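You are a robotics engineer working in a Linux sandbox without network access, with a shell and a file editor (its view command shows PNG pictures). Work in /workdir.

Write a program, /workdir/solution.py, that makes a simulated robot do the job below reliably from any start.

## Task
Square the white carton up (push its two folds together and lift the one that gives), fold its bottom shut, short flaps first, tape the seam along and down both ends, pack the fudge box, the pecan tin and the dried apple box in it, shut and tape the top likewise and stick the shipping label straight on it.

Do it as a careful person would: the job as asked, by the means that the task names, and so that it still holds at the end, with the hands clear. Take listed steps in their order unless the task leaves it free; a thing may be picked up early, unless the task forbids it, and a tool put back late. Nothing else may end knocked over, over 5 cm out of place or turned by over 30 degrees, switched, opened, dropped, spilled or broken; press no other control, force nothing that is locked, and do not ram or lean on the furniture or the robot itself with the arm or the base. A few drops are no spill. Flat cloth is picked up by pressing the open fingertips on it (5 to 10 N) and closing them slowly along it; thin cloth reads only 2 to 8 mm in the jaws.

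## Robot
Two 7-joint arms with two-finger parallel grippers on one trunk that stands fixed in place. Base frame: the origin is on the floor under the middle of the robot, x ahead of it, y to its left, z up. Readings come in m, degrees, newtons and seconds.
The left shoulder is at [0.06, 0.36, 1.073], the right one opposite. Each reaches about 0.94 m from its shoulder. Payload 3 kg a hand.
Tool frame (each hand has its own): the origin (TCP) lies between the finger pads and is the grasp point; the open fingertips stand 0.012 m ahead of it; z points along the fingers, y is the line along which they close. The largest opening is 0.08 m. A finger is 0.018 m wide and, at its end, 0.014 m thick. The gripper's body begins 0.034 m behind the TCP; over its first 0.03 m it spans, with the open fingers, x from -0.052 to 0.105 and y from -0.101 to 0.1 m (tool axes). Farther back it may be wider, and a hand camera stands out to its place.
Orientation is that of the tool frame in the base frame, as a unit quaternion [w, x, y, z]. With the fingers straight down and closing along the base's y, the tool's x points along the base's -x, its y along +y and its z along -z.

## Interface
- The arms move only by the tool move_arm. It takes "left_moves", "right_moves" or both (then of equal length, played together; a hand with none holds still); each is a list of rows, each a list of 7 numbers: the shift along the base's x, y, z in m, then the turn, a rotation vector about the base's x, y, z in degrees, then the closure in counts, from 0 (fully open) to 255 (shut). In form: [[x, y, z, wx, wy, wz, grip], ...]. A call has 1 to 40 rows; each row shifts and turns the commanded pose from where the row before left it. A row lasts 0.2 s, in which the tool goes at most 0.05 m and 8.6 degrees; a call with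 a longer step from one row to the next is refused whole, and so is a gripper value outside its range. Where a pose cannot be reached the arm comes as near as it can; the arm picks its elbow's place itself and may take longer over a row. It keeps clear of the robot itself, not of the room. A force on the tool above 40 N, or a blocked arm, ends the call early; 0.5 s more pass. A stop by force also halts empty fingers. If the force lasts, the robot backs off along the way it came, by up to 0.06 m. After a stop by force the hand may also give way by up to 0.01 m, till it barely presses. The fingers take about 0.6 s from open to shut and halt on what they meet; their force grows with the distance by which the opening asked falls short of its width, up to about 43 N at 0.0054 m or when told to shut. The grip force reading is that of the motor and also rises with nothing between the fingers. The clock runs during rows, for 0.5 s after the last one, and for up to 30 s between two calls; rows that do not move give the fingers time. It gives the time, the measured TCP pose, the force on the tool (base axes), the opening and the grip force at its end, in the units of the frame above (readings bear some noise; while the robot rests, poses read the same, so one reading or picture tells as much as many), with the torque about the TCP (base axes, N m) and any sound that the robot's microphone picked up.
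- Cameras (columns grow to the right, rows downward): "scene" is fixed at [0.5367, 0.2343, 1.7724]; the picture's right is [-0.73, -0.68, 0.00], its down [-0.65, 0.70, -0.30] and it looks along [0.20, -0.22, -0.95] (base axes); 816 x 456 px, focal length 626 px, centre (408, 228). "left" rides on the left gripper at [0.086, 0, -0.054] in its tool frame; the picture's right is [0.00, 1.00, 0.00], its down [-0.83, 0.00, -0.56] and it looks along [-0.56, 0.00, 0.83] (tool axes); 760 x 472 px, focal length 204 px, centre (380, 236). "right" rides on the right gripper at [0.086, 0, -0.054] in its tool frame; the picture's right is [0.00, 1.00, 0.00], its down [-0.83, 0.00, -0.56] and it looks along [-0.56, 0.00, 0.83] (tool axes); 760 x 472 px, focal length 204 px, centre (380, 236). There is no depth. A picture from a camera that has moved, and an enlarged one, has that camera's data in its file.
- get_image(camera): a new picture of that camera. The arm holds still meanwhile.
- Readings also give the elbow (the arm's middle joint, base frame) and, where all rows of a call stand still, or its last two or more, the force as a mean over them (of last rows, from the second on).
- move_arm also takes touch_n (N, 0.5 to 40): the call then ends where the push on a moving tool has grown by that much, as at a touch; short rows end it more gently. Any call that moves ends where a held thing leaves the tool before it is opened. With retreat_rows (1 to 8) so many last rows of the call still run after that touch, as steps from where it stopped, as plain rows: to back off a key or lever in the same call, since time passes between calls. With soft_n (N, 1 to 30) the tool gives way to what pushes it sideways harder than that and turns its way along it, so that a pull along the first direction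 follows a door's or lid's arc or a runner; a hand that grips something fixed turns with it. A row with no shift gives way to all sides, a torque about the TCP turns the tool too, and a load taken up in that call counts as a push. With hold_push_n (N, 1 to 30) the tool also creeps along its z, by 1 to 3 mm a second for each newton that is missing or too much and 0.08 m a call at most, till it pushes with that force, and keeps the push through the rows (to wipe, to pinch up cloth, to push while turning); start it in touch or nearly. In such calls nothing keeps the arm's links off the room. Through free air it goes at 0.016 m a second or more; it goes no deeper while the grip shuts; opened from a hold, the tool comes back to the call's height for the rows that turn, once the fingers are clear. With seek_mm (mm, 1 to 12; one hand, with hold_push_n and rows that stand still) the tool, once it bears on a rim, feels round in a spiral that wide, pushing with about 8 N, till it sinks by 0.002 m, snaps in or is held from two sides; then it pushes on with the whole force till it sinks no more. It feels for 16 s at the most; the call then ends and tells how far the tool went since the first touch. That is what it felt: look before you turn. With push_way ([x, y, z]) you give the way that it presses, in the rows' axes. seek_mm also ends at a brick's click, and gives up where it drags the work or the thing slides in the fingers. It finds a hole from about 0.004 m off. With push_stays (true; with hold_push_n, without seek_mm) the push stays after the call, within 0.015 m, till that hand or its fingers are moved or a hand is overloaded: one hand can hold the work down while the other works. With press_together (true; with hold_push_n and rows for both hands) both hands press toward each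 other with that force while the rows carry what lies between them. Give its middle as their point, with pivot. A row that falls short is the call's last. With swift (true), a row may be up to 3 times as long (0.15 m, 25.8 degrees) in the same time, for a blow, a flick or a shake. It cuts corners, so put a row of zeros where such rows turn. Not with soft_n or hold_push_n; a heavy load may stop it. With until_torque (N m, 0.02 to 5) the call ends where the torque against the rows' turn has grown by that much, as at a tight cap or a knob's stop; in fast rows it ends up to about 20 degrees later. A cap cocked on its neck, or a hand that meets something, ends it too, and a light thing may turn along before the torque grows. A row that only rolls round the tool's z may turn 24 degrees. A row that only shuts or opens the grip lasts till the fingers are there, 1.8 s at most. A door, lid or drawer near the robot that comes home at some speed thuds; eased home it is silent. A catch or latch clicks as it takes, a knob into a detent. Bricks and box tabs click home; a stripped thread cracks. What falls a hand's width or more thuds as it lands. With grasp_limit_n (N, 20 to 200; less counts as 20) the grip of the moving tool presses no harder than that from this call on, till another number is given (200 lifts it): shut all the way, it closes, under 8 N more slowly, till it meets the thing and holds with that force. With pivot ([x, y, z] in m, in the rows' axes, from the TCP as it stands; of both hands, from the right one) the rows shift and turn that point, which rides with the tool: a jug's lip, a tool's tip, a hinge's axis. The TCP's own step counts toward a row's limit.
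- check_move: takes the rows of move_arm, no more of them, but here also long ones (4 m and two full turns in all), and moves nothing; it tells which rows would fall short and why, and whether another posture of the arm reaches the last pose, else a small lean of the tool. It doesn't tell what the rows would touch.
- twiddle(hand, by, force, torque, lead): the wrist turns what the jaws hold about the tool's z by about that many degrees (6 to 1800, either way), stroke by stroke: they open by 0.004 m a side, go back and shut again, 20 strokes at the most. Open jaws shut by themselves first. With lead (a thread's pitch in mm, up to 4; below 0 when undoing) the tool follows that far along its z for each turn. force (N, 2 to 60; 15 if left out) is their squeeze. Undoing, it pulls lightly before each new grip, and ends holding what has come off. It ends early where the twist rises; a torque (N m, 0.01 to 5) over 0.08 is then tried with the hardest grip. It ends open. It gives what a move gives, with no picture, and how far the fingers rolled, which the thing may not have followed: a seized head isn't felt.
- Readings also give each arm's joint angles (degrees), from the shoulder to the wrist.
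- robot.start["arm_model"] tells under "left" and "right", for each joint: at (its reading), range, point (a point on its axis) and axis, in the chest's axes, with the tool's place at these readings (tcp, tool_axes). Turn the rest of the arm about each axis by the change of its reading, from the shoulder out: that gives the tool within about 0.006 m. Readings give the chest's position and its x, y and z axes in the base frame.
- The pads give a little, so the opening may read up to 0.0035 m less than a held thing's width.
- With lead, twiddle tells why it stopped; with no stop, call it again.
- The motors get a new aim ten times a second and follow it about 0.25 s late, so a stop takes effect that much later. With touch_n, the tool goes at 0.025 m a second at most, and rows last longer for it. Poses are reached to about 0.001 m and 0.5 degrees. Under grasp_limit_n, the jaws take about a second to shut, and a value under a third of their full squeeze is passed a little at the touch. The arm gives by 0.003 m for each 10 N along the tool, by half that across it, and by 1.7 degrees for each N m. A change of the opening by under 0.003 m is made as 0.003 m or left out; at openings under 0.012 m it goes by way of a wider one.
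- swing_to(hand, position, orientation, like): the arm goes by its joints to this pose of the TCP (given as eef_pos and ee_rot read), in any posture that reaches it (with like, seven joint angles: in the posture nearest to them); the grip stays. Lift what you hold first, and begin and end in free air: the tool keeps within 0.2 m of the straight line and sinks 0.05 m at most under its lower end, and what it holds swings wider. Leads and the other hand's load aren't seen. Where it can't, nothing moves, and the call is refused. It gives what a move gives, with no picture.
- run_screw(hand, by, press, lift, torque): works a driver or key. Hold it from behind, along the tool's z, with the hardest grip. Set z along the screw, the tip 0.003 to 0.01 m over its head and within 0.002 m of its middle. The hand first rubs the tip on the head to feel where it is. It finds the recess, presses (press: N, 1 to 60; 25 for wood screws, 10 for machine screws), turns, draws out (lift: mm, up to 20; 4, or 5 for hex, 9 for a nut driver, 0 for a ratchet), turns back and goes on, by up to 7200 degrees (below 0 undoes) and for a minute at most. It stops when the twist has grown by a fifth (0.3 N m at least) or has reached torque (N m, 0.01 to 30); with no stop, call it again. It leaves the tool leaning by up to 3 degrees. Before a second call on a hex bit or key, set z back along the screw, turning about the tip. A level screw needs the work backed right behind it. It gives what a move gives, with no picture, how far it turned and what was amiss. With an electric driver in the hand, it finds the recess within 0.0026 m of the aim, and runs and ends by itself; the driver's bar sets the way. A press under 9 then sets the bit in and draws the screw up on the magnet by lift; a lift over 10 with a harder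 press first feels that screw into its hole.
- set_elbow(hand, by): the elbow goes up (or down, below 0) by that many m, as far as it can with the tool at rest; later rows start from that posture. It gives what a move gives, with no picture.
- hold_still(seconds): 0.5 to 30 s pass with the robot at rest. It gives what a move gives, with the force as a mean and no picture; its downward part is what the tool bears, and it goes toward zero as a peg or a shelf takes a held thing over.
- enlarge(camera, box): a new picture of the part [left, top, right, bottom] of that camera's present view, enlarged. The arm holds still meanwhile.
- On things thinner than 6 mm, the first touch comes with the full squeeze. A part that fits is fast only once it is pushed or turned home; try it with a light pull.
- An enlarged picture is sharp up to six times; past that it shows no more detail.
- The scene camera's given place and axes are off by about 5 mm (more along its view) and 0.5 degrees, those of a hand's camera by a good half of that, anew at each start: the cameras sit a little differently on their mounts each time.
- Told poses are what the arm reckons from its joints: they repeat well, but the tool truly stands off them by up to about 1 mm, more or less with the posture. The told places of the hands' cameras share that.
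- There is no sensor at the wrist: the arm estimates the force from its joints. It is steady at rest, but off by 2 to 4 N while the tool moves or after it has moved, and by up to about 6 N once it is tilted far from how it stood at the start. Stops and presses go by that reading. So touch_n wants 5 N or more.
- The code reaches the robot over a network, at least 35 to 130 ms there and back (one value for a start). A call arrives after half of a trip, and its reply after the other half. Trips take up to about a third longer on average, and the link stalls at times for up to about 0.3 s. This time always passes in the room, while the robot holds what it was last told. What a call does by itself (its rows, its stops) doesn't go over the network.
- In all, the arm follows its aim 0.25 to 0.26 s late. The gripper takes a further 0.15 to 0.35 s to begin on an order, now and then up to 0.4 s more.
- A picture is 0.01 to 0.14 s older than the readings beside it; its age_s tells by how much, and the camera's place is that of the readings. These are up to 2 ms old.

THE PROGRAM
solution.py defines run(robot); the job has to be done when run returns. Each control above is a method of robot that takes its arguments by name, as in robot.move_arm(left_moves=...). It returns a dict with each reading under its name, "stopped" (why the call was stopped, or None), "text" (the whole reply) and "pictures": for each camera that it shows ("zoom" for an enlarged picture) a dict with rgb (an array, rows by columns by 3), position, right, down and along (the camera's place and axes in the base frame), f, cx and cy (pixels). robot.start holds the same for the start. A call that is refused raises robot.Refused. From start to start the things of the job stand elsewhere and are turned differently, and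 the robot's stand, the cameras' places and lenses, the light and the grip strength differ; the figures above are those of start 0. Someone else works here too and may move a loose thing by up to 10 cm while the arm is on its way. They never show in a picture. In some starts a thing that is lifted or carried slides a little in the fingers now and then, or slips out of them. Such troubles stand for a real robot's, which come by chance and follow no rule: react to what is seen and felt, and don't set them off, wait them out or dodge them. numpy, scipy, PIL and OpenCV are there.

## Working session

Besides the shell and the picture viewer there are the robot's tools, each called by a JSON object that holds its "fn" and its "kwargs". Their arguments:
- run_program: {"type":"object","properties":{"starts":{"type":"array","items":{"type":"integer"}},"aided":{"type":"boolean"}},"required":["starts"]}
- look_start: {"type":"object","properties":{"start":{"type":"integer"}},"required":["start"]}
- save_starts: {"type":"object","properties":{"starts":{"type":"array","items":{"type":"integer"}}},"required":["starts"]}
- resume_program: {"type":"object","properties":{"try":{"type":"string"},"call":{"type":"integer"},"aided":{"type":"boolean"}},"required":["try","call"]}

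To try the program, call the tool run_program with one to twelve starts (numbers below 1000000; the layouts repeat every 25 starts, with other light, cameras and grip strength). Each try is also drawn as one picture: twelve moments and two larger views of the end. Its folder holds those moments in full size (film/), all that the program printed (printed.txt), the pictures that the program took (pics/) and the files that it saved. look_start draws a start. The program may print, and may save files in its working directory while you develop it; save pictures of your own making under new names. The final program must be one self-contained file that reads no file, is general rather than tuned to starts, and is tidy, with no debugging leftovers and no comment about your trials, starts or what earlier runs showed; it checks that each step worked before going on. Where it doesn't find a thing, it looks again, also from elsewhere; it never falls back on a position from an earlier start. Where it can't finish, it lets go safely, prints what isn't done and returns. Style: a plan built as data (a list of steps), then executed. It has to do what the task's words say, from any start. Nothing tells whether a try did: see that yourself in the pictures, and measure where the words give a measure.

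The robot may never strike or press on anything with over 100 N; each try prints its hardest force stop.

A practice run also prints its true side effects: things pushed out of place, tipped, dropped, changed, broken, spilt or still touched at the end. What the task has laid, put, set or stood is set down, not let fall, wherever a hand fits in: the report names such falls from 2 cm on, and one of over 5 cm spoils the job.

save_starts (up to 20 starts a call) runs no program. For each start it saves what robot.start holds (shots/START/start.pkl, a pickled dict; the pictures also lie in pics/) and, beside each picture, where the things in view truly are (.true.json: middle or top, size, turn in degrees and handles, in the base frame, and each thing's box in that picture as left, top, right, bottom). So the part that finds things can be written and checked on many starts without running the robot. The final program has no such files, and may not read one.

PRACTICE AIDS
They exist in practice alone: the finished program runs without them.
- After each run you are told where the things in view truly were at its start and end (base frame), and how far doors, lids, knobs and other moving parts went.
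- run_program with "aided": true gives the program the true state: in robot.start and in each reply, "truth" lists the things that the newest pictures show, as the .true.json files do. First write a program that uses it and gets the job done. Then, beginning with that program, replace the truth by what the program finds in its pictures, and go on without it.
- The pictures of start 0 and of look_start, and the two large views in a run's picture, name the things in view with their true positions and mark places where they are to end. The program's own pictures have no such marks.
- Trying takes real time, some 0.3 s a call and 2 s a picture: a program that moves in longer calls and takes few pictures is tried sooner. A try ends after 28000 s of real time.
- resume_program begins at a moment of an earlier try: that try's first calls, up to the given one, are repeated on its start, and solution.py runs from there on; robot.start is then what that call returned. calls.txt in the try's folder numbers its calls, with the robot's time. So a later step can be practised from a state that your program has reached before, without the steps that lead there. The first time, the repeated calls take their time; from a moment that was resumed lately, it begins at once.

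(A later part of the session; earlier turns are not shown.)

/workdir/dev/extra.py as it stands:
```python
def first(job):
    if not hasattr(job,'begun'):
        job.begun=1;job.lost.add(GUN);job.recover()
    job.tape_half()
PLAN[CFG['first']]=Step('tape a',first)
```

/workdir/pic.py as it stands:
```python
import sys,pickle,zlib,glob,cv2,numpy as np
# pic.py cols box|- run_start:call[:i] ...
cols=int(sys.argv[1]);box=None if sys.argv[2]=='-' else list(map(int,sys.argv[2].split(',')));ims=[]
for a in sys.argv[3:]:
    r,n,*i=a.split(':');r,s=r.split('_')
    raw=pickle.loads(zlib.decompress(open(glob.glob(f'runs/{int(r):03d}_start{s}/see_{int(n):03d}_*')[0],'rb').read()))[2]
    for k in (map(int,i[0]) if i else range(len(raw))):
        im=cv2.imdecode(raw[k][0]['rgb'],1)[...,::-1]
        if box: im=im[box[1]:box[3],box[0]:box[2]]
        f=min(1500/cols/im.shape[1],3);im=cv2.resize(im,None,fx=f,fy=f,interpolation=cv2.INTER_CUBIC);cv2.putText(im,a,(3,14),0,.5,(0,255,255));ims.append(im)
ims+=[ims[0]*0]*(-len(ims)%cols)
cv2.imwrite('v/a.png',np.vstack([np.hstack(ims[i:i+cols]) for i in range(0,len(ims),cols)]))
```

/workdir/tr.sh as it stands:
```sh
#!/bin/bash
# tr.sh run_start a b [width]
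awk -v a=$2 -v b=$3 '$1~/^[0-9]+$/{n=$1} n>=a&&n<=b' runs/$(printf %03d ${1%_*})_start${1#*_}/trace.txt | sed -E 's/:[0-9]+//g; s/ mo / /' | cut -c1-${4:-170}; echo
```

```bash
cd /workdir && ./tr.sh 85_337 118 200 190; ls runs/085_start337/see_*
```

```text
118 251s roll_tape<tape_half |l p[669 264 321] w22.4 F[-0 5 -4] q[-11 4 22 122 151 10 -124] |r p[670 -55 150] w70.0 F[-2 -3 -3] q[-9 38 32 106 61 38 57] 
119 253s roll_tape<tape_half |l p[670 310 321] w22.0 F[0 -0 -3] q[-14 3 21 125 137 14 -112] |r p[670 -75 150] w70.0 F[-1 1 -3] q[-11 38 31 107 61 40 56] 
120 254s roll_tape<tape_half |l p[670 372 326] w22.0 F[-1 -1 -3] q[-19 1 17 129 122 24 -96] |r p[670 -80 234] w70.0 F[-1 2 -2] q[-12 28 31 109 59 46 64] 
121 257s carry<set_down |l p[762 441 214] w0.0 F[-1 1 2] q[-20 27 15 108 78 22 -8] 
##    ! 121 257s carry<set_down |l p[762 441 214] w0.0 F[-1 1 2] q[-20 27 15 108 78 22 -8] stopped in row 9 (left hand): the held thing left the tool; the commanded pose is now the measured 
##    TROUBLE 121 Trouble('a move was stopped (stopped in row 9 (left hand): the held thing left the tool; the commanded pose is now the measured one)')
## Could not tape one half of the bottom: a move was stopped (stopped in row 9 (left hand): the held thing left the tool; the commanded pose is now the measured one).
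122 258s let_go |l p[761 441 214] w0.0 F[-0 2 1] q[-20 27 15 108 78 22 -8] 
123 259s let_go |l p[761 441 214] w19.9 F[-0 2 1] q[-20 27 15 108 78 22 -8] 
124 260s let_go |l p[732 457 243] w19.9 F[-2 2 -0] q[-22 20 14 114 78 24 -7] 
125 261s let_go |l p[732 457 300] w19.9 F[0 1 -1] q[-21 14 12 115 69 27 3] 
126 262s let_go |r p[670 -80 235] w80.1 F[-1 2 -3] q[-12 28 32 109 59 46 64] 
127 264s let_go |r p[667 -117 260] w80.1 F[-1 -1 -3] q[-16 23 30 111 59 51 64] 
128 264s let_go |r p[668 -118 300] w80.1 F[-4 0 -4] q[-16 19 30 110 58 54 68] 
129 267s travel<go_home |l p[736 320 300] w80.1 F[-4 3 1] q[-22 37 13 82 54 88 60] |r p[574 -168 300] w80.1 F[-1 0 -3] q[-25 4 30 131 76 65 51] 
##     carton 131 [0.662 0.069 2.568] [87 90 90 90 90]  err [2 0 -1 0 -2 0 0 0] [0.81 0.01 0.03] 
132 270s travel<lookouts |l p[680 255 301] w80.1 F[-4 1 -0] q[-10 18 11 103 40 69 67] |r p[649 -104 300] w80.1 F[0 0 -2] q[-12 15 31 113 42 47 84] 
135 272s travel<lookouts |l p[659 521 420] w80.1 F[-2 1 2] q[-24 19 -1 82 31 95 63] |r p[660 -200 420] w80.1 F[-1 1 -3] q[-18 8 25 100 32 70 86] 
136 273s travel<lookouts |l p[659 520 420] w80.1 F[-3 1 1] q[-24 19 -1 81 31 95 63] 
137 274s travel<lookouts |l p[660 521 420] w80.1 F[-4 1 1] q[-24 20 -1 81 31 95 63] 
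##     see tape gun [   0.889    0.327 -148.875    0.       0.       0.       3.   ]
140 307s travel<go_home |l p[736 321 300] w80.1 F[-4 1 -1] q[-20 37 10 82 55 89 59] |r p[574 -168 300] w80.1 F[-2 1 -2] q[-20 3 25 131 77 65 51] 
##     carton 142 [0.662 0.069 2.568] [87 90 90 90 90]  err [1 0 -1 -0 -2 0 0 0] [0.8  0.01 0.  ] 
## 6 tape one half of the bottom @142 307s
143 317s travel<shove_gun |l p[919 275 135] w0.0 F[1 -1 2] q[-1 70 16 44 -22 49 -165] 
144 322s shove_gun<ready_gun |l p[871 354 94] w0.0 F[1 -1 2] q[-12 58 17 72 -24 33 -166] 
145 331s travel<go_home |l p[735 318 300] w79.8 F[-3 2 0] q[-21 37 12 83 54 88 59] 
146 332s travel<go_home |l p[735 318 300] w79.8 F[-3 2 0] q[-21 37 12 83 54 88 59] 
147 333s travel<go_home |l p[737 319 300] w79.8 F[-3 1 1] q[-21 37 12 82 54 88 60] 
##     carton 149 [0.662 0.069 2.568] [87 90 90 90 90]  err [1 -0 -1 -0 -0 0 0 0] [0.79 0.01 0.02] 
150 336s travel<lookouts |l p[680 253 300] w79.8 F[-2 1 -1] q[-9 18 10 103 40 68 67] |r p[650 -105 300] w80.1 F[-2 -1 -0] q[-8 14 26 113 44 47 83] 
153 339s travel<lookouts |l p[659 520 419] w79.8 F[-3 -0 2] q[-24 19 -2 82 31 94 63] |r p[661 -200 420] w80.1 F[-1 0 -2] q[-14 8 21 100 33 71 86] 
##     see 155 tape gun [0 -29 0] BAD [0. 0. 0. 3.] MOVED [-30 48] -17 LOST? c[0.881 0.406 0.789] size[0.307 0.125 0.058]
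156 372s travel<go_home |l p[736 321 300] w79.8 F[-5 0 2] q[-19 36 10 82 55 89 59] |r p[575 -168 300] w80.1 F[-3 2 -2] q[-16 3 21 131 77 65 51] 
##     carton 158 [0.662 0.069 2.568] [87 90 90 90 90]  err [1 -0 -0 -0 0 0 0 0] [0.78 0.01 0.  ] 
159 383s travel<shove_gun |l p[866 346 173] w0.0 F[-1 0 1] q[-17 51 24 75 -19 39 -187] 
160 384s travel<shove_gun |l p[866 346 136] w0.0 F[-1 1 1] q[-16 54 23 75 -20 36 -187] 
161 385s travel<shove_gun |l p[866 346 137] w0.0 F[-1 1 2] q[-16 54 23 75 -20 36 -187] 
162 386s travel<shove_gun |l p[866 344 135] w0.0 F[-1 2 2] q[-16 54 23 75 -20 36 -187] 
163 390s shove_gun<ready_gun |l p[844 432 95] w0.0 F[-0 -0 2] q[-24 55 23 80 -19 30 -195] 
164 399s travel<go_home |l p[736 318 300] w80.1 F[-3 3 -0] q[-21 37 12 83 54 88 60] 
165 400s travel<go_home |l p[736 318 300] w80.1 F[-2 3 -0] q[-21 37 12 82 54 88 60] 
166 401s travel<go_home |l p[736 319 300] w80.1 F[-2 3 -2] q[-21 37 12 82 54 88 60] 
##     carton 168 [0.662 0.069 2.568] [87 90 90 90 90]  err [1 0 -0 -0 0 0 0 0] [0.79 0.   0.  ] 
169 404s travel<lookouts |l p[681 254 299] w80.1 F[-4 2 1] q[-10 19 10 103 40 69 67] |r p[650 -104 300] w80.1 F[0 -0 -2] q[-9 14 27 113 43 47 83] 
172 407s travel<lookouts |l p[659 521 419] w80.1 F[-2 2 1] q[-24 19 -1 81 31 95 63] |r p[661 -200 419] w80.1 F[1 1 -2] q[-14 8 21 100 33 71 86] 
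##     see 174 tape gun [3 -28 -1] BAD [0. 0. 0. 3.] MOVED [-14 53] -17 LOST? c[0.868 0.479 0.789] size[0.307 0.125 0.058]
175 434s travel<go_home |l p[736 318 299] w80.1 F[-3 0 1] q[-19 37 10 82 55 89 59] |r p[575 -168 300] w80.1 F[-2 2 -1] q[-17 3 21 131 77 65 51] 
176 435s travel<go_home |l p[736 319 298] w80.1 F[-3 1 1] q[-19 37 10 82 55 89 59] 
177 436s travel<go_home |l p[737 320 300] w80.1 F[-4 1 -1] q[-19 37 10 82 55 89 59] 
##     carton 179 [0.662 0.069 2.568] [87 90 90 90 90]  err [2 0 -0 -0 -2 0 0 0] [0.79 0.01 0.  ] 
180 441s travel<shove_gun |l p[832 425 136] w0.0 F[-3 1 1] q[-4 52 -7 71 30 55 92] 
181 446s shove_gun<ready_gun |l p[840 516 96] w0.0 F[-1 -2 2] q[-11 63 -7 56 30 60 87] 
182 448s travel<go_home |l p[738 321 301] w79.8 F[-6 1 -1] q[-22 37 13 82 54 88 60] 
183 449s travel<go_home |l p[737 321 301] w79.8 F[-5 3 -2] q[-22 37 13 82 54 88 60] 
184 450s travel<go_home |l p[738 319 300] w79.8 F[-4 3 1] q[-22 38 13 82 54 88 60] 
##     carton 186 [0.662 0.069 2.568] [87 90 90 90 90]  err [2 0 -0 0 -2 0 0 0] [0.79 0.01 0.  ] 
187 453s travel<lookouts |l p[681 254 299] w79.8 F[-2 0 2] q[-10 19 11 102 40 68 67] |r p[650 -104 300] w80.1 F[-1 -1 -1] q[-5 14 23 112 45 48 82] 
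190 456s travel<lookouts |l p[660 520 419] w79.8 F[-2 0 2] q[-25 20 -0 81 31 95 63] |r p[662 -201 419] w80.1 F[-2 -2 -1] q[-11 8 18 100 34 71 86] 
191 456s travel<lookouts |r p[662 -201 419] w80.1 F[-2 -2 -1] q[-11 8 18 100 34 71 86] 
192 457s travel<lookouts |r p[660 -200 421] w80.1 F[-2 -2 -2] q[-10 8 18 100 33 71 86] 
##     see 194 tape gun [5 -33 -3] BAD [0. 0. 0. 3.] MOVED [5 54] -8 LOST? c[0.876 0.555 0.789] size[0.307 0.125 0.058]
195 481s travel<go_home |l p[736 320 300] w79.8 F[-6 0 -1] q[-20 37 11 82 55 89 59] |r p[573 -168 300] w80.1 F[-3 1 -4] q[-13 3 18 131 77 65 51] 
##     carton 197 [0.662 0.069 2.568] [87 90 90 90 90]  err [1 0 -0 0 -2 0 0 0] [0.79 0.01 0.  ] 
198 491s travel<shove_gun |l p[859 630 135] w0.0 F[-1 0 0] q[-28 62 16 59 -17 41 -177] 
199 492s travel<shove_gun |l p[859 630 134] w0.0 F[-1 -0 1] q[-28 62 16 59 -17 41 -177] 
200 493s travel<shove_gun |l p[859 629 135] w0.0 F[-1 -0 1] q[-28 61 16 60 -17 41 -177] 

runs/085_start337/see_003_dried.pk
runs/085_start337/see_003_flat.pk
runs/085_start337/see_003_fudge.pk
runs/085_start337/see_003_label.pk
runs/085_start337/see_003_pecan.pk
runs/085_start337/see_003_tape.pk
runs/085_start337/see_015_carton.pk
runs/085_start337/see_030_carton.pk
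runs/085_start337/see_040_carton.pk
runs/085_start337/see_047_carton.pk
runs/085_start337/see_052_carton.pk
runs/085_start337/see_075_carton.pk
runs/085_start337/see_078_carton.pk
runs/085_start337/see_082_carton.pk
runs/085_start337/see_085_tape.pk
runs/085_start337/see_131_carton.pk
runs/085_start337/see_139_tape.pk
runs/085_start337/see_142_carton.pk
runs/085_start337/see_149_carton.pk
runs/085_start337/see_155_tape.pk
runs/085_start337/see_158_carton.pk
runs/085_start337/see_168_carton.pk
runs/085_start337/see_174_tape.pk
runs/085_start337/see_179_carton.pk
runs/085_start337/see_186_carton.pk
runs/085_start337/see_194_tape.pk
runs/085_start337/see_197_carton.pk
runs/085_start337/see_206_carton.pk
runs/085_start337/see_212_tape.pk
runs/085_start337/see_217_carton.pk
runs/085_start337/see_223_carton.pk
runs/085_start337/see_228_carton.pk
runs/085_start337/see_234_tape.pk
runs/085_start337/see_239_carton.pk
runs/085_start337/see_246_carton.pk
runs/085_start337/see_252_tape.pk
runs/085_start337/see_255_carton.pk
runs/085_start337/see_262_carton.pk
runs/085_start337/see_270_tape.pk
runs/085_start337/see_275_carton.pk
runs/085_start337/see_283_carton.pk
runs/085_start337/see_289_tape.pk
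runs/085_start337/see_292_carton.pk
runs/085_start337/see_298_carton.pk
runs/085_start337/see_305_carton.pk
runs/085_start337/see_311_tape.pk
runs/085_start337/see_316_carton.pk
runs/085_start337/see_323_carton.pk
runs/085_start337/see_331_tape.pk
runs/085_start337/see_336_tape.pk
runs/085_start337/see_339_tape.pk
runs/085_start337/see_343_carton.pk
runs/085_start337/see_352_carton.pk
runs/085_start337/see_358_tape.pk
runs/085_start337/see_361_carton.pk
runs/085_start337/see_366_carton.pk
runs/085_start337/see_374_tape.pk
runs/085_start337/see_377_carton.pk
runs/085_start337/see_383_carton.pk
runs/085_start337/see_394_carton.pk
runs/085_start337/see_402_tape.pk
runs/085_start337/see_405_carton.pk
runs/085_start337/see_411_carton.pk
runs/085_start337/see_419_tape.pk
runs/085_start337/see_424_carton.pk
```

```bash
cd /workdir && ./tr.sh 85_328 52 70 190; python3 pic.py 2 - 85_337:155 && echo ok
```

```text
52 124s travel<go_home |r p[532 -112 299] w77.9 F[-1 -0 1] q[-63 -7 74 137 88 67 50] 
53 125s travel<go_home |r p[532 -112 299] w77.9 F[-1 0 1] q[-63 -7 74 137 88 67 50] 
54 125s travel<go_home |r p[534 -113 300] w77.9 F[-1 0 1] q[-63 -8 74 137 87 66 50] 
55 128s travel<approach |r p[702 -208 141] w77.9 F[-1 1 -0] q[-41 49 61 117 64 -3 61] 
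##     see 56 fudge box [1 -1 1]  
57 131s approach<transfer |r p[689 -223 57] w77.9 F[-0 0 0] q[-46 67 64 115 59 -12 49] 
59 133s take<transfer |r p[702 -209 30] w77.9 F[-1 0 -1] q[-42 71 62 110 57 -12 49] 
60 136s take<transfer |r p[701 -209 31] w55.0 F[-2 1 -1] q[-42 71 62 110 57 -11 49] 
61 138s take<transfer |r p[700 -208 50] w54.6 F[-3 -1 -2] q[-41 67 62 112 59 -10 51] 
62 141s carry<set_down |r p[633 -211 82] w50.3 F[-0 2 18] q[-40 45 49 122 44 26 55] 
63 142s carry<set_down |r p[633 -211 82] w50.3 F[-1 2 19] q[-40 45 49 122 44 26 55] 
64 142s carry<set_down |r p[634 -211 78] w50.4 F[3 2 20] q[-40 46 48 121 44 25 55] 
65 143s lower<set_down |r p[635 -211 76] w50.4 F[-1 0 1] q[-40 46 48 121 44 25 55] 
##    ! 65 143s lower<set_down |r p[635 -211 76] w50.4 F[-1 0 1] q[-40 46 48 121 44 25 55] stopped in row 3 (right hand): the force on the tool passed its limit at 48 N (the readings are fro
66 145s set_down<transfer |r p[635 -211 76] w80.0 F[-1 0 1] q[-40 46 48 121 44 25 55] 
##    TROUBLE 66 Trouble('the fudge box has not come down flat')
## Could not make room: the fudge box has not come down flat.
67 145s let_go |l p[696 375 300] w80.0 F[-1 -3 -1] q[-50 39 42 91 37 83 62] 
68 146s let_go |l p[696 375 300] w80.0 F[-0 -3 -1] q[-50 39 42 91 37 83 62] 
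69 147s let_go |r p[635 -211 76] w80.0 F[-2 -2 5] q[-40 46 48 121 44 25 55] 
70 148s let_go |r p[629 -245 105] w80.0 F[0 -0 -0] q[-45 40 49 124 44 30 55] 

ok
```

View /workdir/v/a.png

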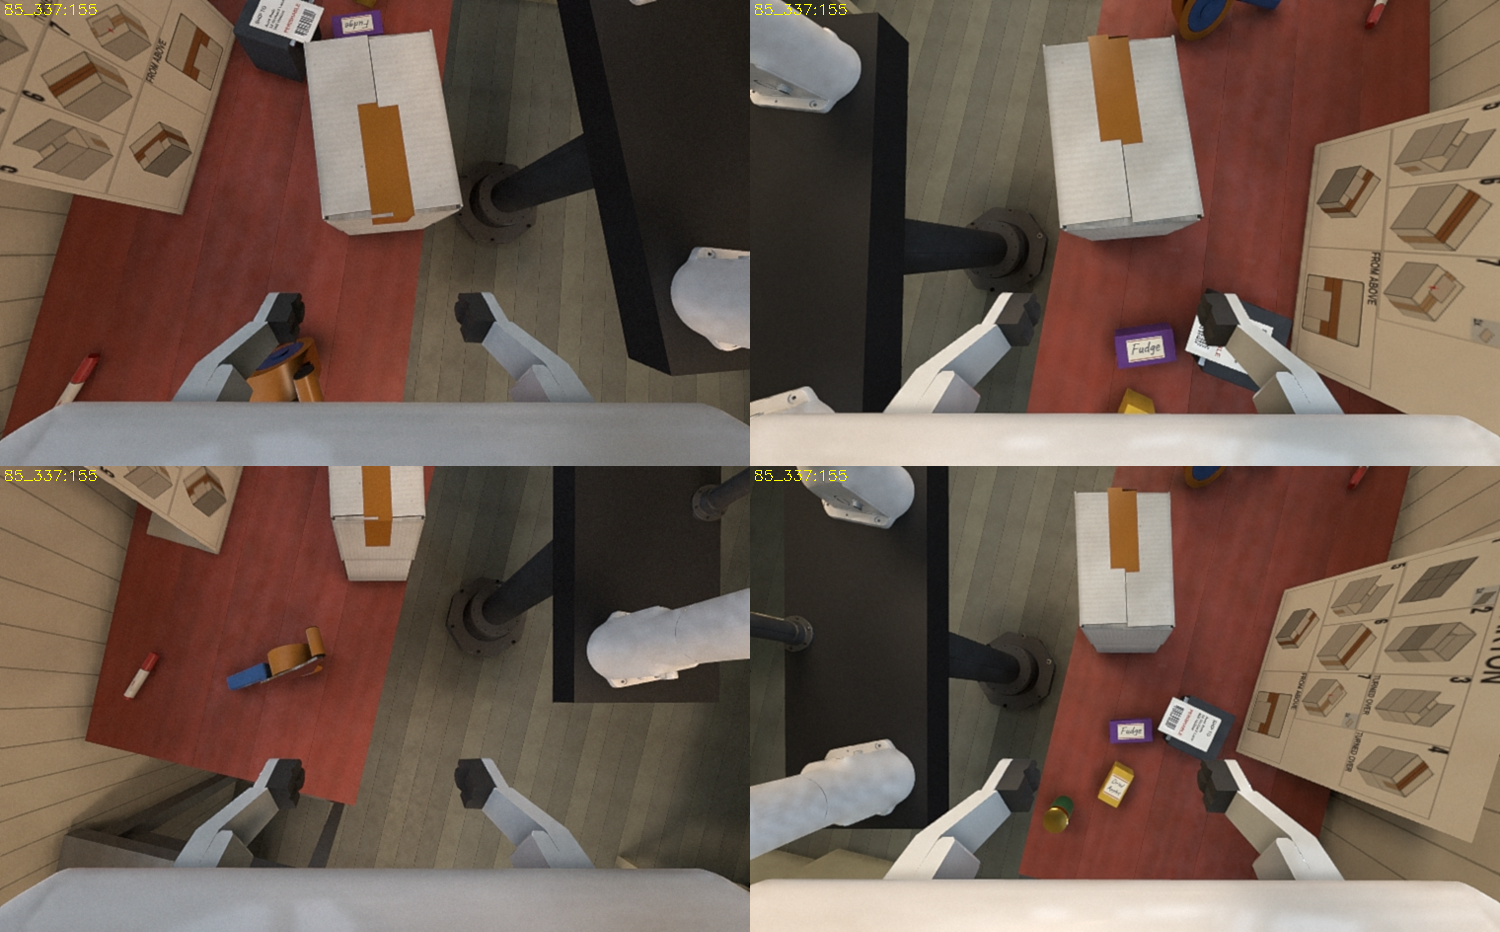

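```bash
cd /workdir && grep -l "shove_gun" runs/*/trace.txt | while read f; do d=$(dirname $f); echo "== $d"; grep -A12 " shove_gun<" $f | grep "shove_gun<\|see.*tape gun" | grep -v travel | cut -c1-150 | head -6; done
```

```text
== runs/071_start1001
== runs/071_start1014
== runs/072_start1101
== runs/072_start1110
== runs/072_start1112
== runs/072_start1114
== runs/072_start1115
== runs/072_start1117
== runs/072_start1120
== runs/072_start1123
== runs/078_start176
== runs/078_start178
== runs/080_start190
== runs/082_start220
== runs/085_start337
```

```bash
cd /workdir && grep -l "shove_gun" runs/*/trace.txt | while read f; do d=$(dirname $f); echo "== $d"; grep "mo shove_gun\|see.*tape gun" $f | grep -B1 -A1 "mo shove_gun" | grep -v "^--" | cut -c1-135 | head -7; done
```

```text
== runs/071_start1001
##     see tape gun [  0.871   0.512 -74.531   0.      0.      0.      1.   ]
253 601s mo shove_gun:1515<draw_gun_out:1535 |l p[744 488 68] w20.7 F[5 1 13] q[-30 46 21 97 -26 34 -164] 
##     see 262 tape gun [-4 -54 0] BAD [0. 0. 0. 1.] MOVED [-51 -6] -1 LOST? c[0.771 0.524 0.767] size[0.307 0.125 0.058]
== runs/071_start1014
##     see tape gun [   0.898    0.288 -100.875    0.       0.       0.       1.   ]
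135 295s mo shove_gun:1515<draw_gun_out:1535 |l p[771 298 68] w20.5 F[6 -1 18] q[-40 69 60 89 -70 55 -146] 
##     see tape gun [   0.791    0.302 -102.219    0.       0.       0.       1.   ]
== runs/072_start1101
##     see tape gun [  0.915   0.471 -19.75    0.      0.      0.      0.   ]
66 150s mo shove_gun:1518<draw_gun_out:1538 |l p[789 453 69] w20.5 F[6 0 16] q[-34 54 31 90 -44 33 -154] 
##     see 75 tape gun [0 1 -1]  [0. 0. 0. 0.] MOVED [-110 -17] -0 LOST? c[0.775 0.456 0.769] size[0.307 0.125 0.058]
== runs/072_start1110
##     see 7 tape gun [2 2 0]  
87 187s mo shove_gun:1518<draw_gun_out:1538 |l p[810 421 69] w19.8 F[6 0 20] q[-35 57 35 89 -57 28 -146] 
##     see 96 tape gun [-2 0 -1]  [0. 0. 0. 0.] MOVED [-111 -9] -0 LOST? c[0.803 0.435 0.769] size[0.307 0.125 0.058]
== runs/072_start1112
##     see tape gun [  0.946   0.395 -45.125   0.      0.      0.      0.   ]
88 199s mo shove_gun:1518<draw_gun_out:1538 |l p[815 387 69] w19.7 F[7 4 17] q[-32 58 34 88 -56 28 -147] 
##     see 97 tape gun [-0 -2 -1]  [0. 0. 0. 0.] MOVED [-107 -5] 1 LOST? c[0.811 0.404 0.769] size[0.307 0.125 0.058]
== runs/072_start1114
##     see 26 tape gun [-2 -1 -1]  
107 243s mo shove_gun:1518<draw_gun_out:1538 |l p[695 450 66] w20.1 F[4 -2 14] q[-50 51 46 103 -49 48 -151] 
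##     see 116 tape gun [1 2 -0]  [0. 0. 0. 0.] MOVED [-104 -21] -0 LOST? c[0.687 0.462 0.769] size[0.307 0.125 0.058]
== runs/072_start1115
##     see 31 tape gun [-1 -0 0]  
110 251s mo shove_gun:1518<draw_gun_out:1538 |l p[752 452 68] w19.6 F[4 -0 16] q[-50 61 52 93 -61 49 -148] 
##     see 119 tape gun [-1 -0 -1]  [0. 0. 0. 0.] MOVED [-107 -17] -0 LOST? c[0.744 0.464 0.769] size[0.307 0.125 0.058]
== runs/072_start1117
##     see 418 tape gun [-0 -28 -0] BAD [0. 0. 0. 3.] MOVED [40 30] -78 LOST? c[0.618 0.633 0.789] size[0.307 0.125 0.058]
423 836s mo shove_gun:1518<tip_gun_over:1528 |l p[660 509 144] w0.0 F[2 2 3] q[-52 37 38 104 -5 56 64] 
##     see 432 tape gun MISSED BAD  MOVED [46 6] 58 LOST? c[0.617 0.612 0.789] size[0.307 0.125 0.058]
== runs/072_start1120
##     see 31 tape gun [-2 1 0]  
111 285s mo shove_gun:1518<draw_gun_out:1538 |l p[683 673 67] w19.6 F[3 2 11] q[-69 61 52 93 -61 49 -148] 
##     see 120 tape gun [1 2 -0]  [0. 0. 0. 0.] MOVED [-94 -51] -0 LOST? c[0.675 0.681 0.769] size[0.307 0.125 0.058]
== runs/072_start1123
##     see 7 tape gun [-5 1 1]  
87 193s mo shove_gun:1518<draw_gun_out:1538 |l p[772 386 67] w19.4 F[7 0 12] q[-39 58 45 90 -54 46 -152] 
##     see 96 tape gun [1 -2 -0]  [0. 0. 0. 0.] MOVED [-105 -7] 0 LOST? c[0.766 0.394 0.769] size[0.307 0.125 0.058]
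== runs/078_start176
##     see tape gun [  0.849   0.242 165.75    0.004   0.875  -0.875   3.   ]
115 232s mo shove_gun:1543<tip_gun_over:1553 |l p[856 272 95] w0.0 F[-2 -3 1] q[-27 68 48 73 -59 42 -162] 
##     see tape gun [  0.87    0.322 142.75    0.      0.      0.      0.   ]
135 287s mo shove_gun:1543<draw_gun_out:1563 |l p[754 364 70] w19.2 F[5 -4 19] q[-40 60 50 89 -54 56 -156] 
##     see 146 tape gun [2 2 1]  [0. 0. 0. 0.] MOVED [-99 43] -1 LOST? c[0.8   0.353 0.769] size[0.307 0.125 0.058]
== runs/078_start178
##     see 314 tape gun [-0 -51 -1] BAD [-0.001 -3.5    0.     1.   ] MOVED [53 4] -4 LOST? c[0.824 0.355 0.768] size[0.307 0.125 0.058
339 684s mo shove_gun:1543<draw_gun_out:1563 |l p[689 330 70] w20.1 F[6 -0 24] q[-41 49 47 107 -50 46 -150] 
##     see tape gun [  0.704   0.328 -94.125   0.      0.      0.      1.   ]
== runs/080_start190
##     see tape gun [   0.941    0.456 -100.969    0.       0.       0.       3.   ]
520 985s mo shove_gun:1574<ready_gun:1611 |l p[814 437 105] w0.0 F[0 3 4] q[-13 46 8 92 -14 21 99] 
##     see 531 tape gun [1 0 -0]  [0. 0. 0. 0.] MOVED [-83 11] -3 LOST? c[0.856 0.497 0.769] size[0.307 0.125 0.058]
== runs/082_start220
##     see 3 tape gun [12 6 -145] BAD  LOST? c[0.752 0.703 0.769] size[0.307 0.125 0.058]
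35 99s mo shove_gun:1574<uncover:1510 |l p[764 586 66] w19.0 F[-0 4 13] q[-51 68 51 73 -54 63 -149] 
##     see 46 tape gun [1 2 -0]  [-0.002  0.     0.     0.   ] MOVED [-22 -109] 145 LOST? c[0.743 0.596 0.769] size[0.307 0.125 0.058]
== runs/085_start337
##     see tape gun [   0.889    0.327 -148.875    0.       0.       0.       3.   ]
144 322s mo shove_gun:1583<ready_gun:1620 |l p[871 354 94] w0.0 F[1 -1 2] q[-12 58 17 72 -24 33 -166] 
##     see 155 tape gun [0 -29 0] BAD [0. 0. 0. 3.] MOVED [-30 48] -17 LOST? c[0.881 0.406 0.789] size[0.307 0.125 0.058]
163 390s mo shove_gun:1583<ready_gun:1620 |l p[844 432 95] w0.0 F[-0 -0 2] q[-24 55 23 80 -19 30 -195] 
##     see 174 tape gun [3 -28 -1] BAD [0. 0. 0. 3.] MOVED [-14 53] -17 LOST? c[0.868 0.479 0.789] size[0.307 0.125 0.058]
181 446s mo shove_gun:1583<ready_gun:1620 |l p[840 516 96] w0.0 F[-1 -2 2] q[-11 63 -7 56 30 60 87] 
##     see 194 tape gun [5 -33 -3] BAD [0. 0. 0. 3.] MOVED [5 54] -8 LOST? c[0.876 0.555 0.789] size[0.307 0.125 0.058]
```

```bash
cd /workdir && cat dev/sub.py; cat mk.py; ls runs/085_start337/ck* runs/085_start328/ck*; cat v/fakelib.py | head -70
```

```text
import glob,re
def path(f): return glob.glob(f'src/{f}_*.py')[0] if len(f)==1 else f
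def sub(f,a,b):
    f=path(f);s=open(f).read();assert s.count(a)==1,(f,a,s.count(a));open(f,'w').write(s.replace(a,b))
def redef(f,name,new,indent='    '):
    f=path(f)
    s=open(f).read();m=re.search(r'^'+indent+'def '+name+r'\(.*?\n(?=\n*(?:'+indent+r'\S|\S|\Z))',s,re.S|re.M);assert m,name
    new=new.strip('\n');open(f,'w').write(s[:m.start()]+new+'\n'+s[m.end():] if new else s[:m.start()]+s[m.end():].lstrip('\n'))
import sys,glob,pickle,base64,py_compile,os
cfg={k:eval(v) for k,v in(a.split('=') for a in sys.argv[1:] if '=' in a)}
s=''.join(open(f).read() for f in sorted(glob.glob('src/*.py')))
if 'final' not in sys.argv:
    if 'run' in cfg:
        d=glob.glob(f"runs/{cfg['run']:03d}_start{cfg.get('s','*')}")[0];n,start,state=pickle.load(open(f"{d}/ck_{cfg.get('ck',cfg['first'])}.pkl",'rb'))
        cfg.update(call=n,start=base64.b64encode(pickle.dumps(start)),state=state);print('resume',os.path.basename(d),'call',n)
    s+='\nCFG='+repr(cfg)+'\n'+open('dev/truth.py').read()+(open('dev/extra.py').read() if 'extra' in sys.argv else '')+open('dev/hook.py').read()
open('solution.py','w').write(s);py_compile.compile('solution.py',doraise=True)
runs/085_start328/ck_0.pkl
runs/085_start328/ck_1.pkl
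runs/085_start328/ck_10.pkl
runs/085_start328/ck_11.pkl
runs/085_start328/ck_12.pkl
runs/085_start328/ck_13.pkl
runs/085_start328/ck_13_372.pkl
runs/085_start328/ck_13_415.pkl
runs/085_start328/ck_13_458.pkl
runs/085_start328/ck_13_473.pkl
runs/085_start328/ck_13_510.pkl
runs/085_start328/ck_1_83.pkl
runs/085_start328/ck_2.pkl
runs/085_start328/ck_3.pkl
runs/085_start328/ck_4.pkl
runs/085_start328/ck_5.pkl
runs/085_start328/ck_6.pkl
runs/085_start328/ck_7.pkl
runs/085_start328/ck_8.pkl
runs/085_start328/ck_8_307.pkl
runs/085_start328/ck_9.pkl
runs/085_start337/ck_0.pkl
runs/085_start337/ck_1.pkl
runs/085_start337/ck_2.pkl
runs/085_start337/ck_3.pkl
runs/085_start337/ck_4.pkl
runs/085_start337/ck_5.pkl
runs/085_start337/ck_6.pkl
runs/085_start337/ck_6_142.pkl
runs/085_start337/ck_6_223.pkl
runs/085_start337/ck_6_298.pkl
runs/085_start337/ck_6_383.pkl
runs/085_start337/ck_6_424.pkl
import inspect,glob,pickle,os,time,traceback
exec(compile(''.join(open(f).read() for f in sorted(glob.glob('src/*.py'))),'sol','exec'))
from PIL import Image
np.set_printoptions(precision=3,suppress=True,linewidth=170)
L=pickle.load(open('dev/layouts.pkl','rb'));VERB=os.environ.get('V');L[11][0][GUN]=(.9,.56,-20);L[11][3][(GRID[...,1]>.46)&(GRID[...,0]<1.05)]=0
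class Fake:
    class Refused(Exception): pass
    def __init__(s,S): s.start=S;s.t=0;s.calls=0;s.pics=0;s.notes={};s.pts=[]
    def bind(s,job):
        s.job=job;s.q={h:job.rig.joints(h) for h in HANDS};s.aim=dict(job.rig.aim)
    def note(s,k,v,extra=''):
        if k not in s.notes: s.notes[k]=[0,extra,'<'.join(f'{x.function}:{x.lineno-x.frame.f_code.co_firstlineno}' for x in inspect.stack(0) if hasattr(Job,x.function) and x.function!='travel')]
        s.notes[k][0]=max(s.notes[k][0],round(float(v),3))
    def reply(s):
        r={'stopped':None}
        for h in HANDS:
            a=s.aim[h];n=NAME[h];r.update({n+'_eef_pos':a.p+TABLE_TOP,n+'_ee_rot':np.roll(Rotation.from_matrix(a.R).as_quat(),1),n+'_gripper_width':max(a.w,(.022 if s.job.held.name==GUN else .05) if s.job.held and s.job.held.hand==h else 0),n+'_joint angles':s.q[h],n+'_mean force':[0,0,0]})
        return r
    def check(s,chart):
        P={}
        for h in HANDS:
            a=s.aim[h];J=s.job.rig.arms[h].forward(s.q[h])[2];ball=np.vstack([np.eye(3),-np.eye(3)])
            P[h]=np.vstack([hand_points(a),J[5]+ball*.055,(J[5]*.7+J[3]*.3)+ball*.06]);p=P[h]
            pen=(cells(chart,p)-p[:,2])*cells(s.job.scene.table,p)
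            if pen.max()>.002 and not(pen[:len(HAND_POINTS)].max()<=.002 and pen[-12:].max()<=.002): s.note('hit'+NAME[h][0],pen.max(),p[pen.argmax()])
            if s.rec: s.pts.append(s.job.station.local(p[p[:,2]<.1]))
        d=np.linalg.norm(P[1][::5,None]-P[-1][::5],axis=2).min()
        if d<.012: s.note('hands',.012-d)
    def move_arm(s,left_moves=None,right_moves=None,**kw):
        s.calls+=1;chart=s.job.scene.heights(but=['carton']+[GUN]*s.gun+list(s.job.held or ())[:1],margin=0)
        for i in range(len(left_moves or right_moves)):
            for h,rows in((LEFT,left_moves),(RIGHT,right_moves)):
                if not rows: continue
                r=np.array(rows[i]);assert np.linalg.norm(r[:3])<=.05 and np.linalg.norm(r[3:6])<=8.6
                a=s.aim[h];a=s.aim[h]=Pose(a.p+r[:3],Rotation.from_rotvec(r[3:6],degrees=True).as_matrix()@a.R,.08*(1-r[6]/255))
                q,miss=s.job.rig.arms[h].solve(a,s.q[h],40)
                if abs(q-s.q[h]).max()>35: s.note('jump'+NAME[h][0],abs(q-s.q[h]).max(),I(q))
                s.q[h]=q
                if miss>.002: s.note('miss'+NAME[h][0],miss,I(q)+f' {s.job.rig.arms[h].slack(a):.3f}')
            s.t+=.2
            if i%2==0: s.check(chart)
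        s.check(chart);s.t+=.5;return s.reply()
    def swing_to(s,hand,position,orientation,like):
        h=LEFT if hand=='left' else RIGHT;s.aim[h]=a=Pose(np.array(position)-TABLE_TOP,Rotation.from_quat(np.roll(orientation,-1)).as_matrix(),s.aim[h].w)
        q,miss=s.job.rig.arms[h].solve(a,like,100);s.t+=6;s.note('sw'+hand[0],abs(q-s.q[h]).max().round(),I(q))
        if VERB: print('    swing',hand,s.q[h].round(),q.round())
        s.q[h]=q
        if miss>.002: s.note('swing',miss,q.round())
        return s.reply()
def look(self,*c): self.rig.robot.pics+=len(c);return [type("V",(),{"shows":lambda *a:np.zeros(1)})()]
Scene.look=look;Scene.confirms=Scene.seek=lambda *a,**k:True
Scene.fit_carton=lambda self,v,g,*a,**k:(g[0],Match(1,0,0))
Job.check_held=lambda s:None;Job.pinch=lambda s,*h:s.rig.grip(h,0)
Job.taped=lambda s,side:s.tp[side]
Job.labelled=lambda s:s.tp.get(0,s.now=="press_label") or s.tp.update({0:True})
_rt=Job.roll_tape
def rt(s): _rt(s);s.tp[LEFT]=True
Job.roll_tape=rt
_ob=Job.observe
def ob(s,*g,**k):
    if s.now=='spin': s.tp[RIGHT]=True
    if s.now in('stand_up','clear_table') and g: g=g[-1:]
    if s.now=='lay_down': g=s.outcomes
    return _ob(s,*g,**k)
Job.observe=ob
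def feel(self,place,poses,d,f): self.rig.move(place,{LEFT:poses[:6]});return 5
Job.feel=feel
if os.path.exists('dev/fake_more.py'): exec(open('dev/fake_more.py').read())

def setup(s):
```

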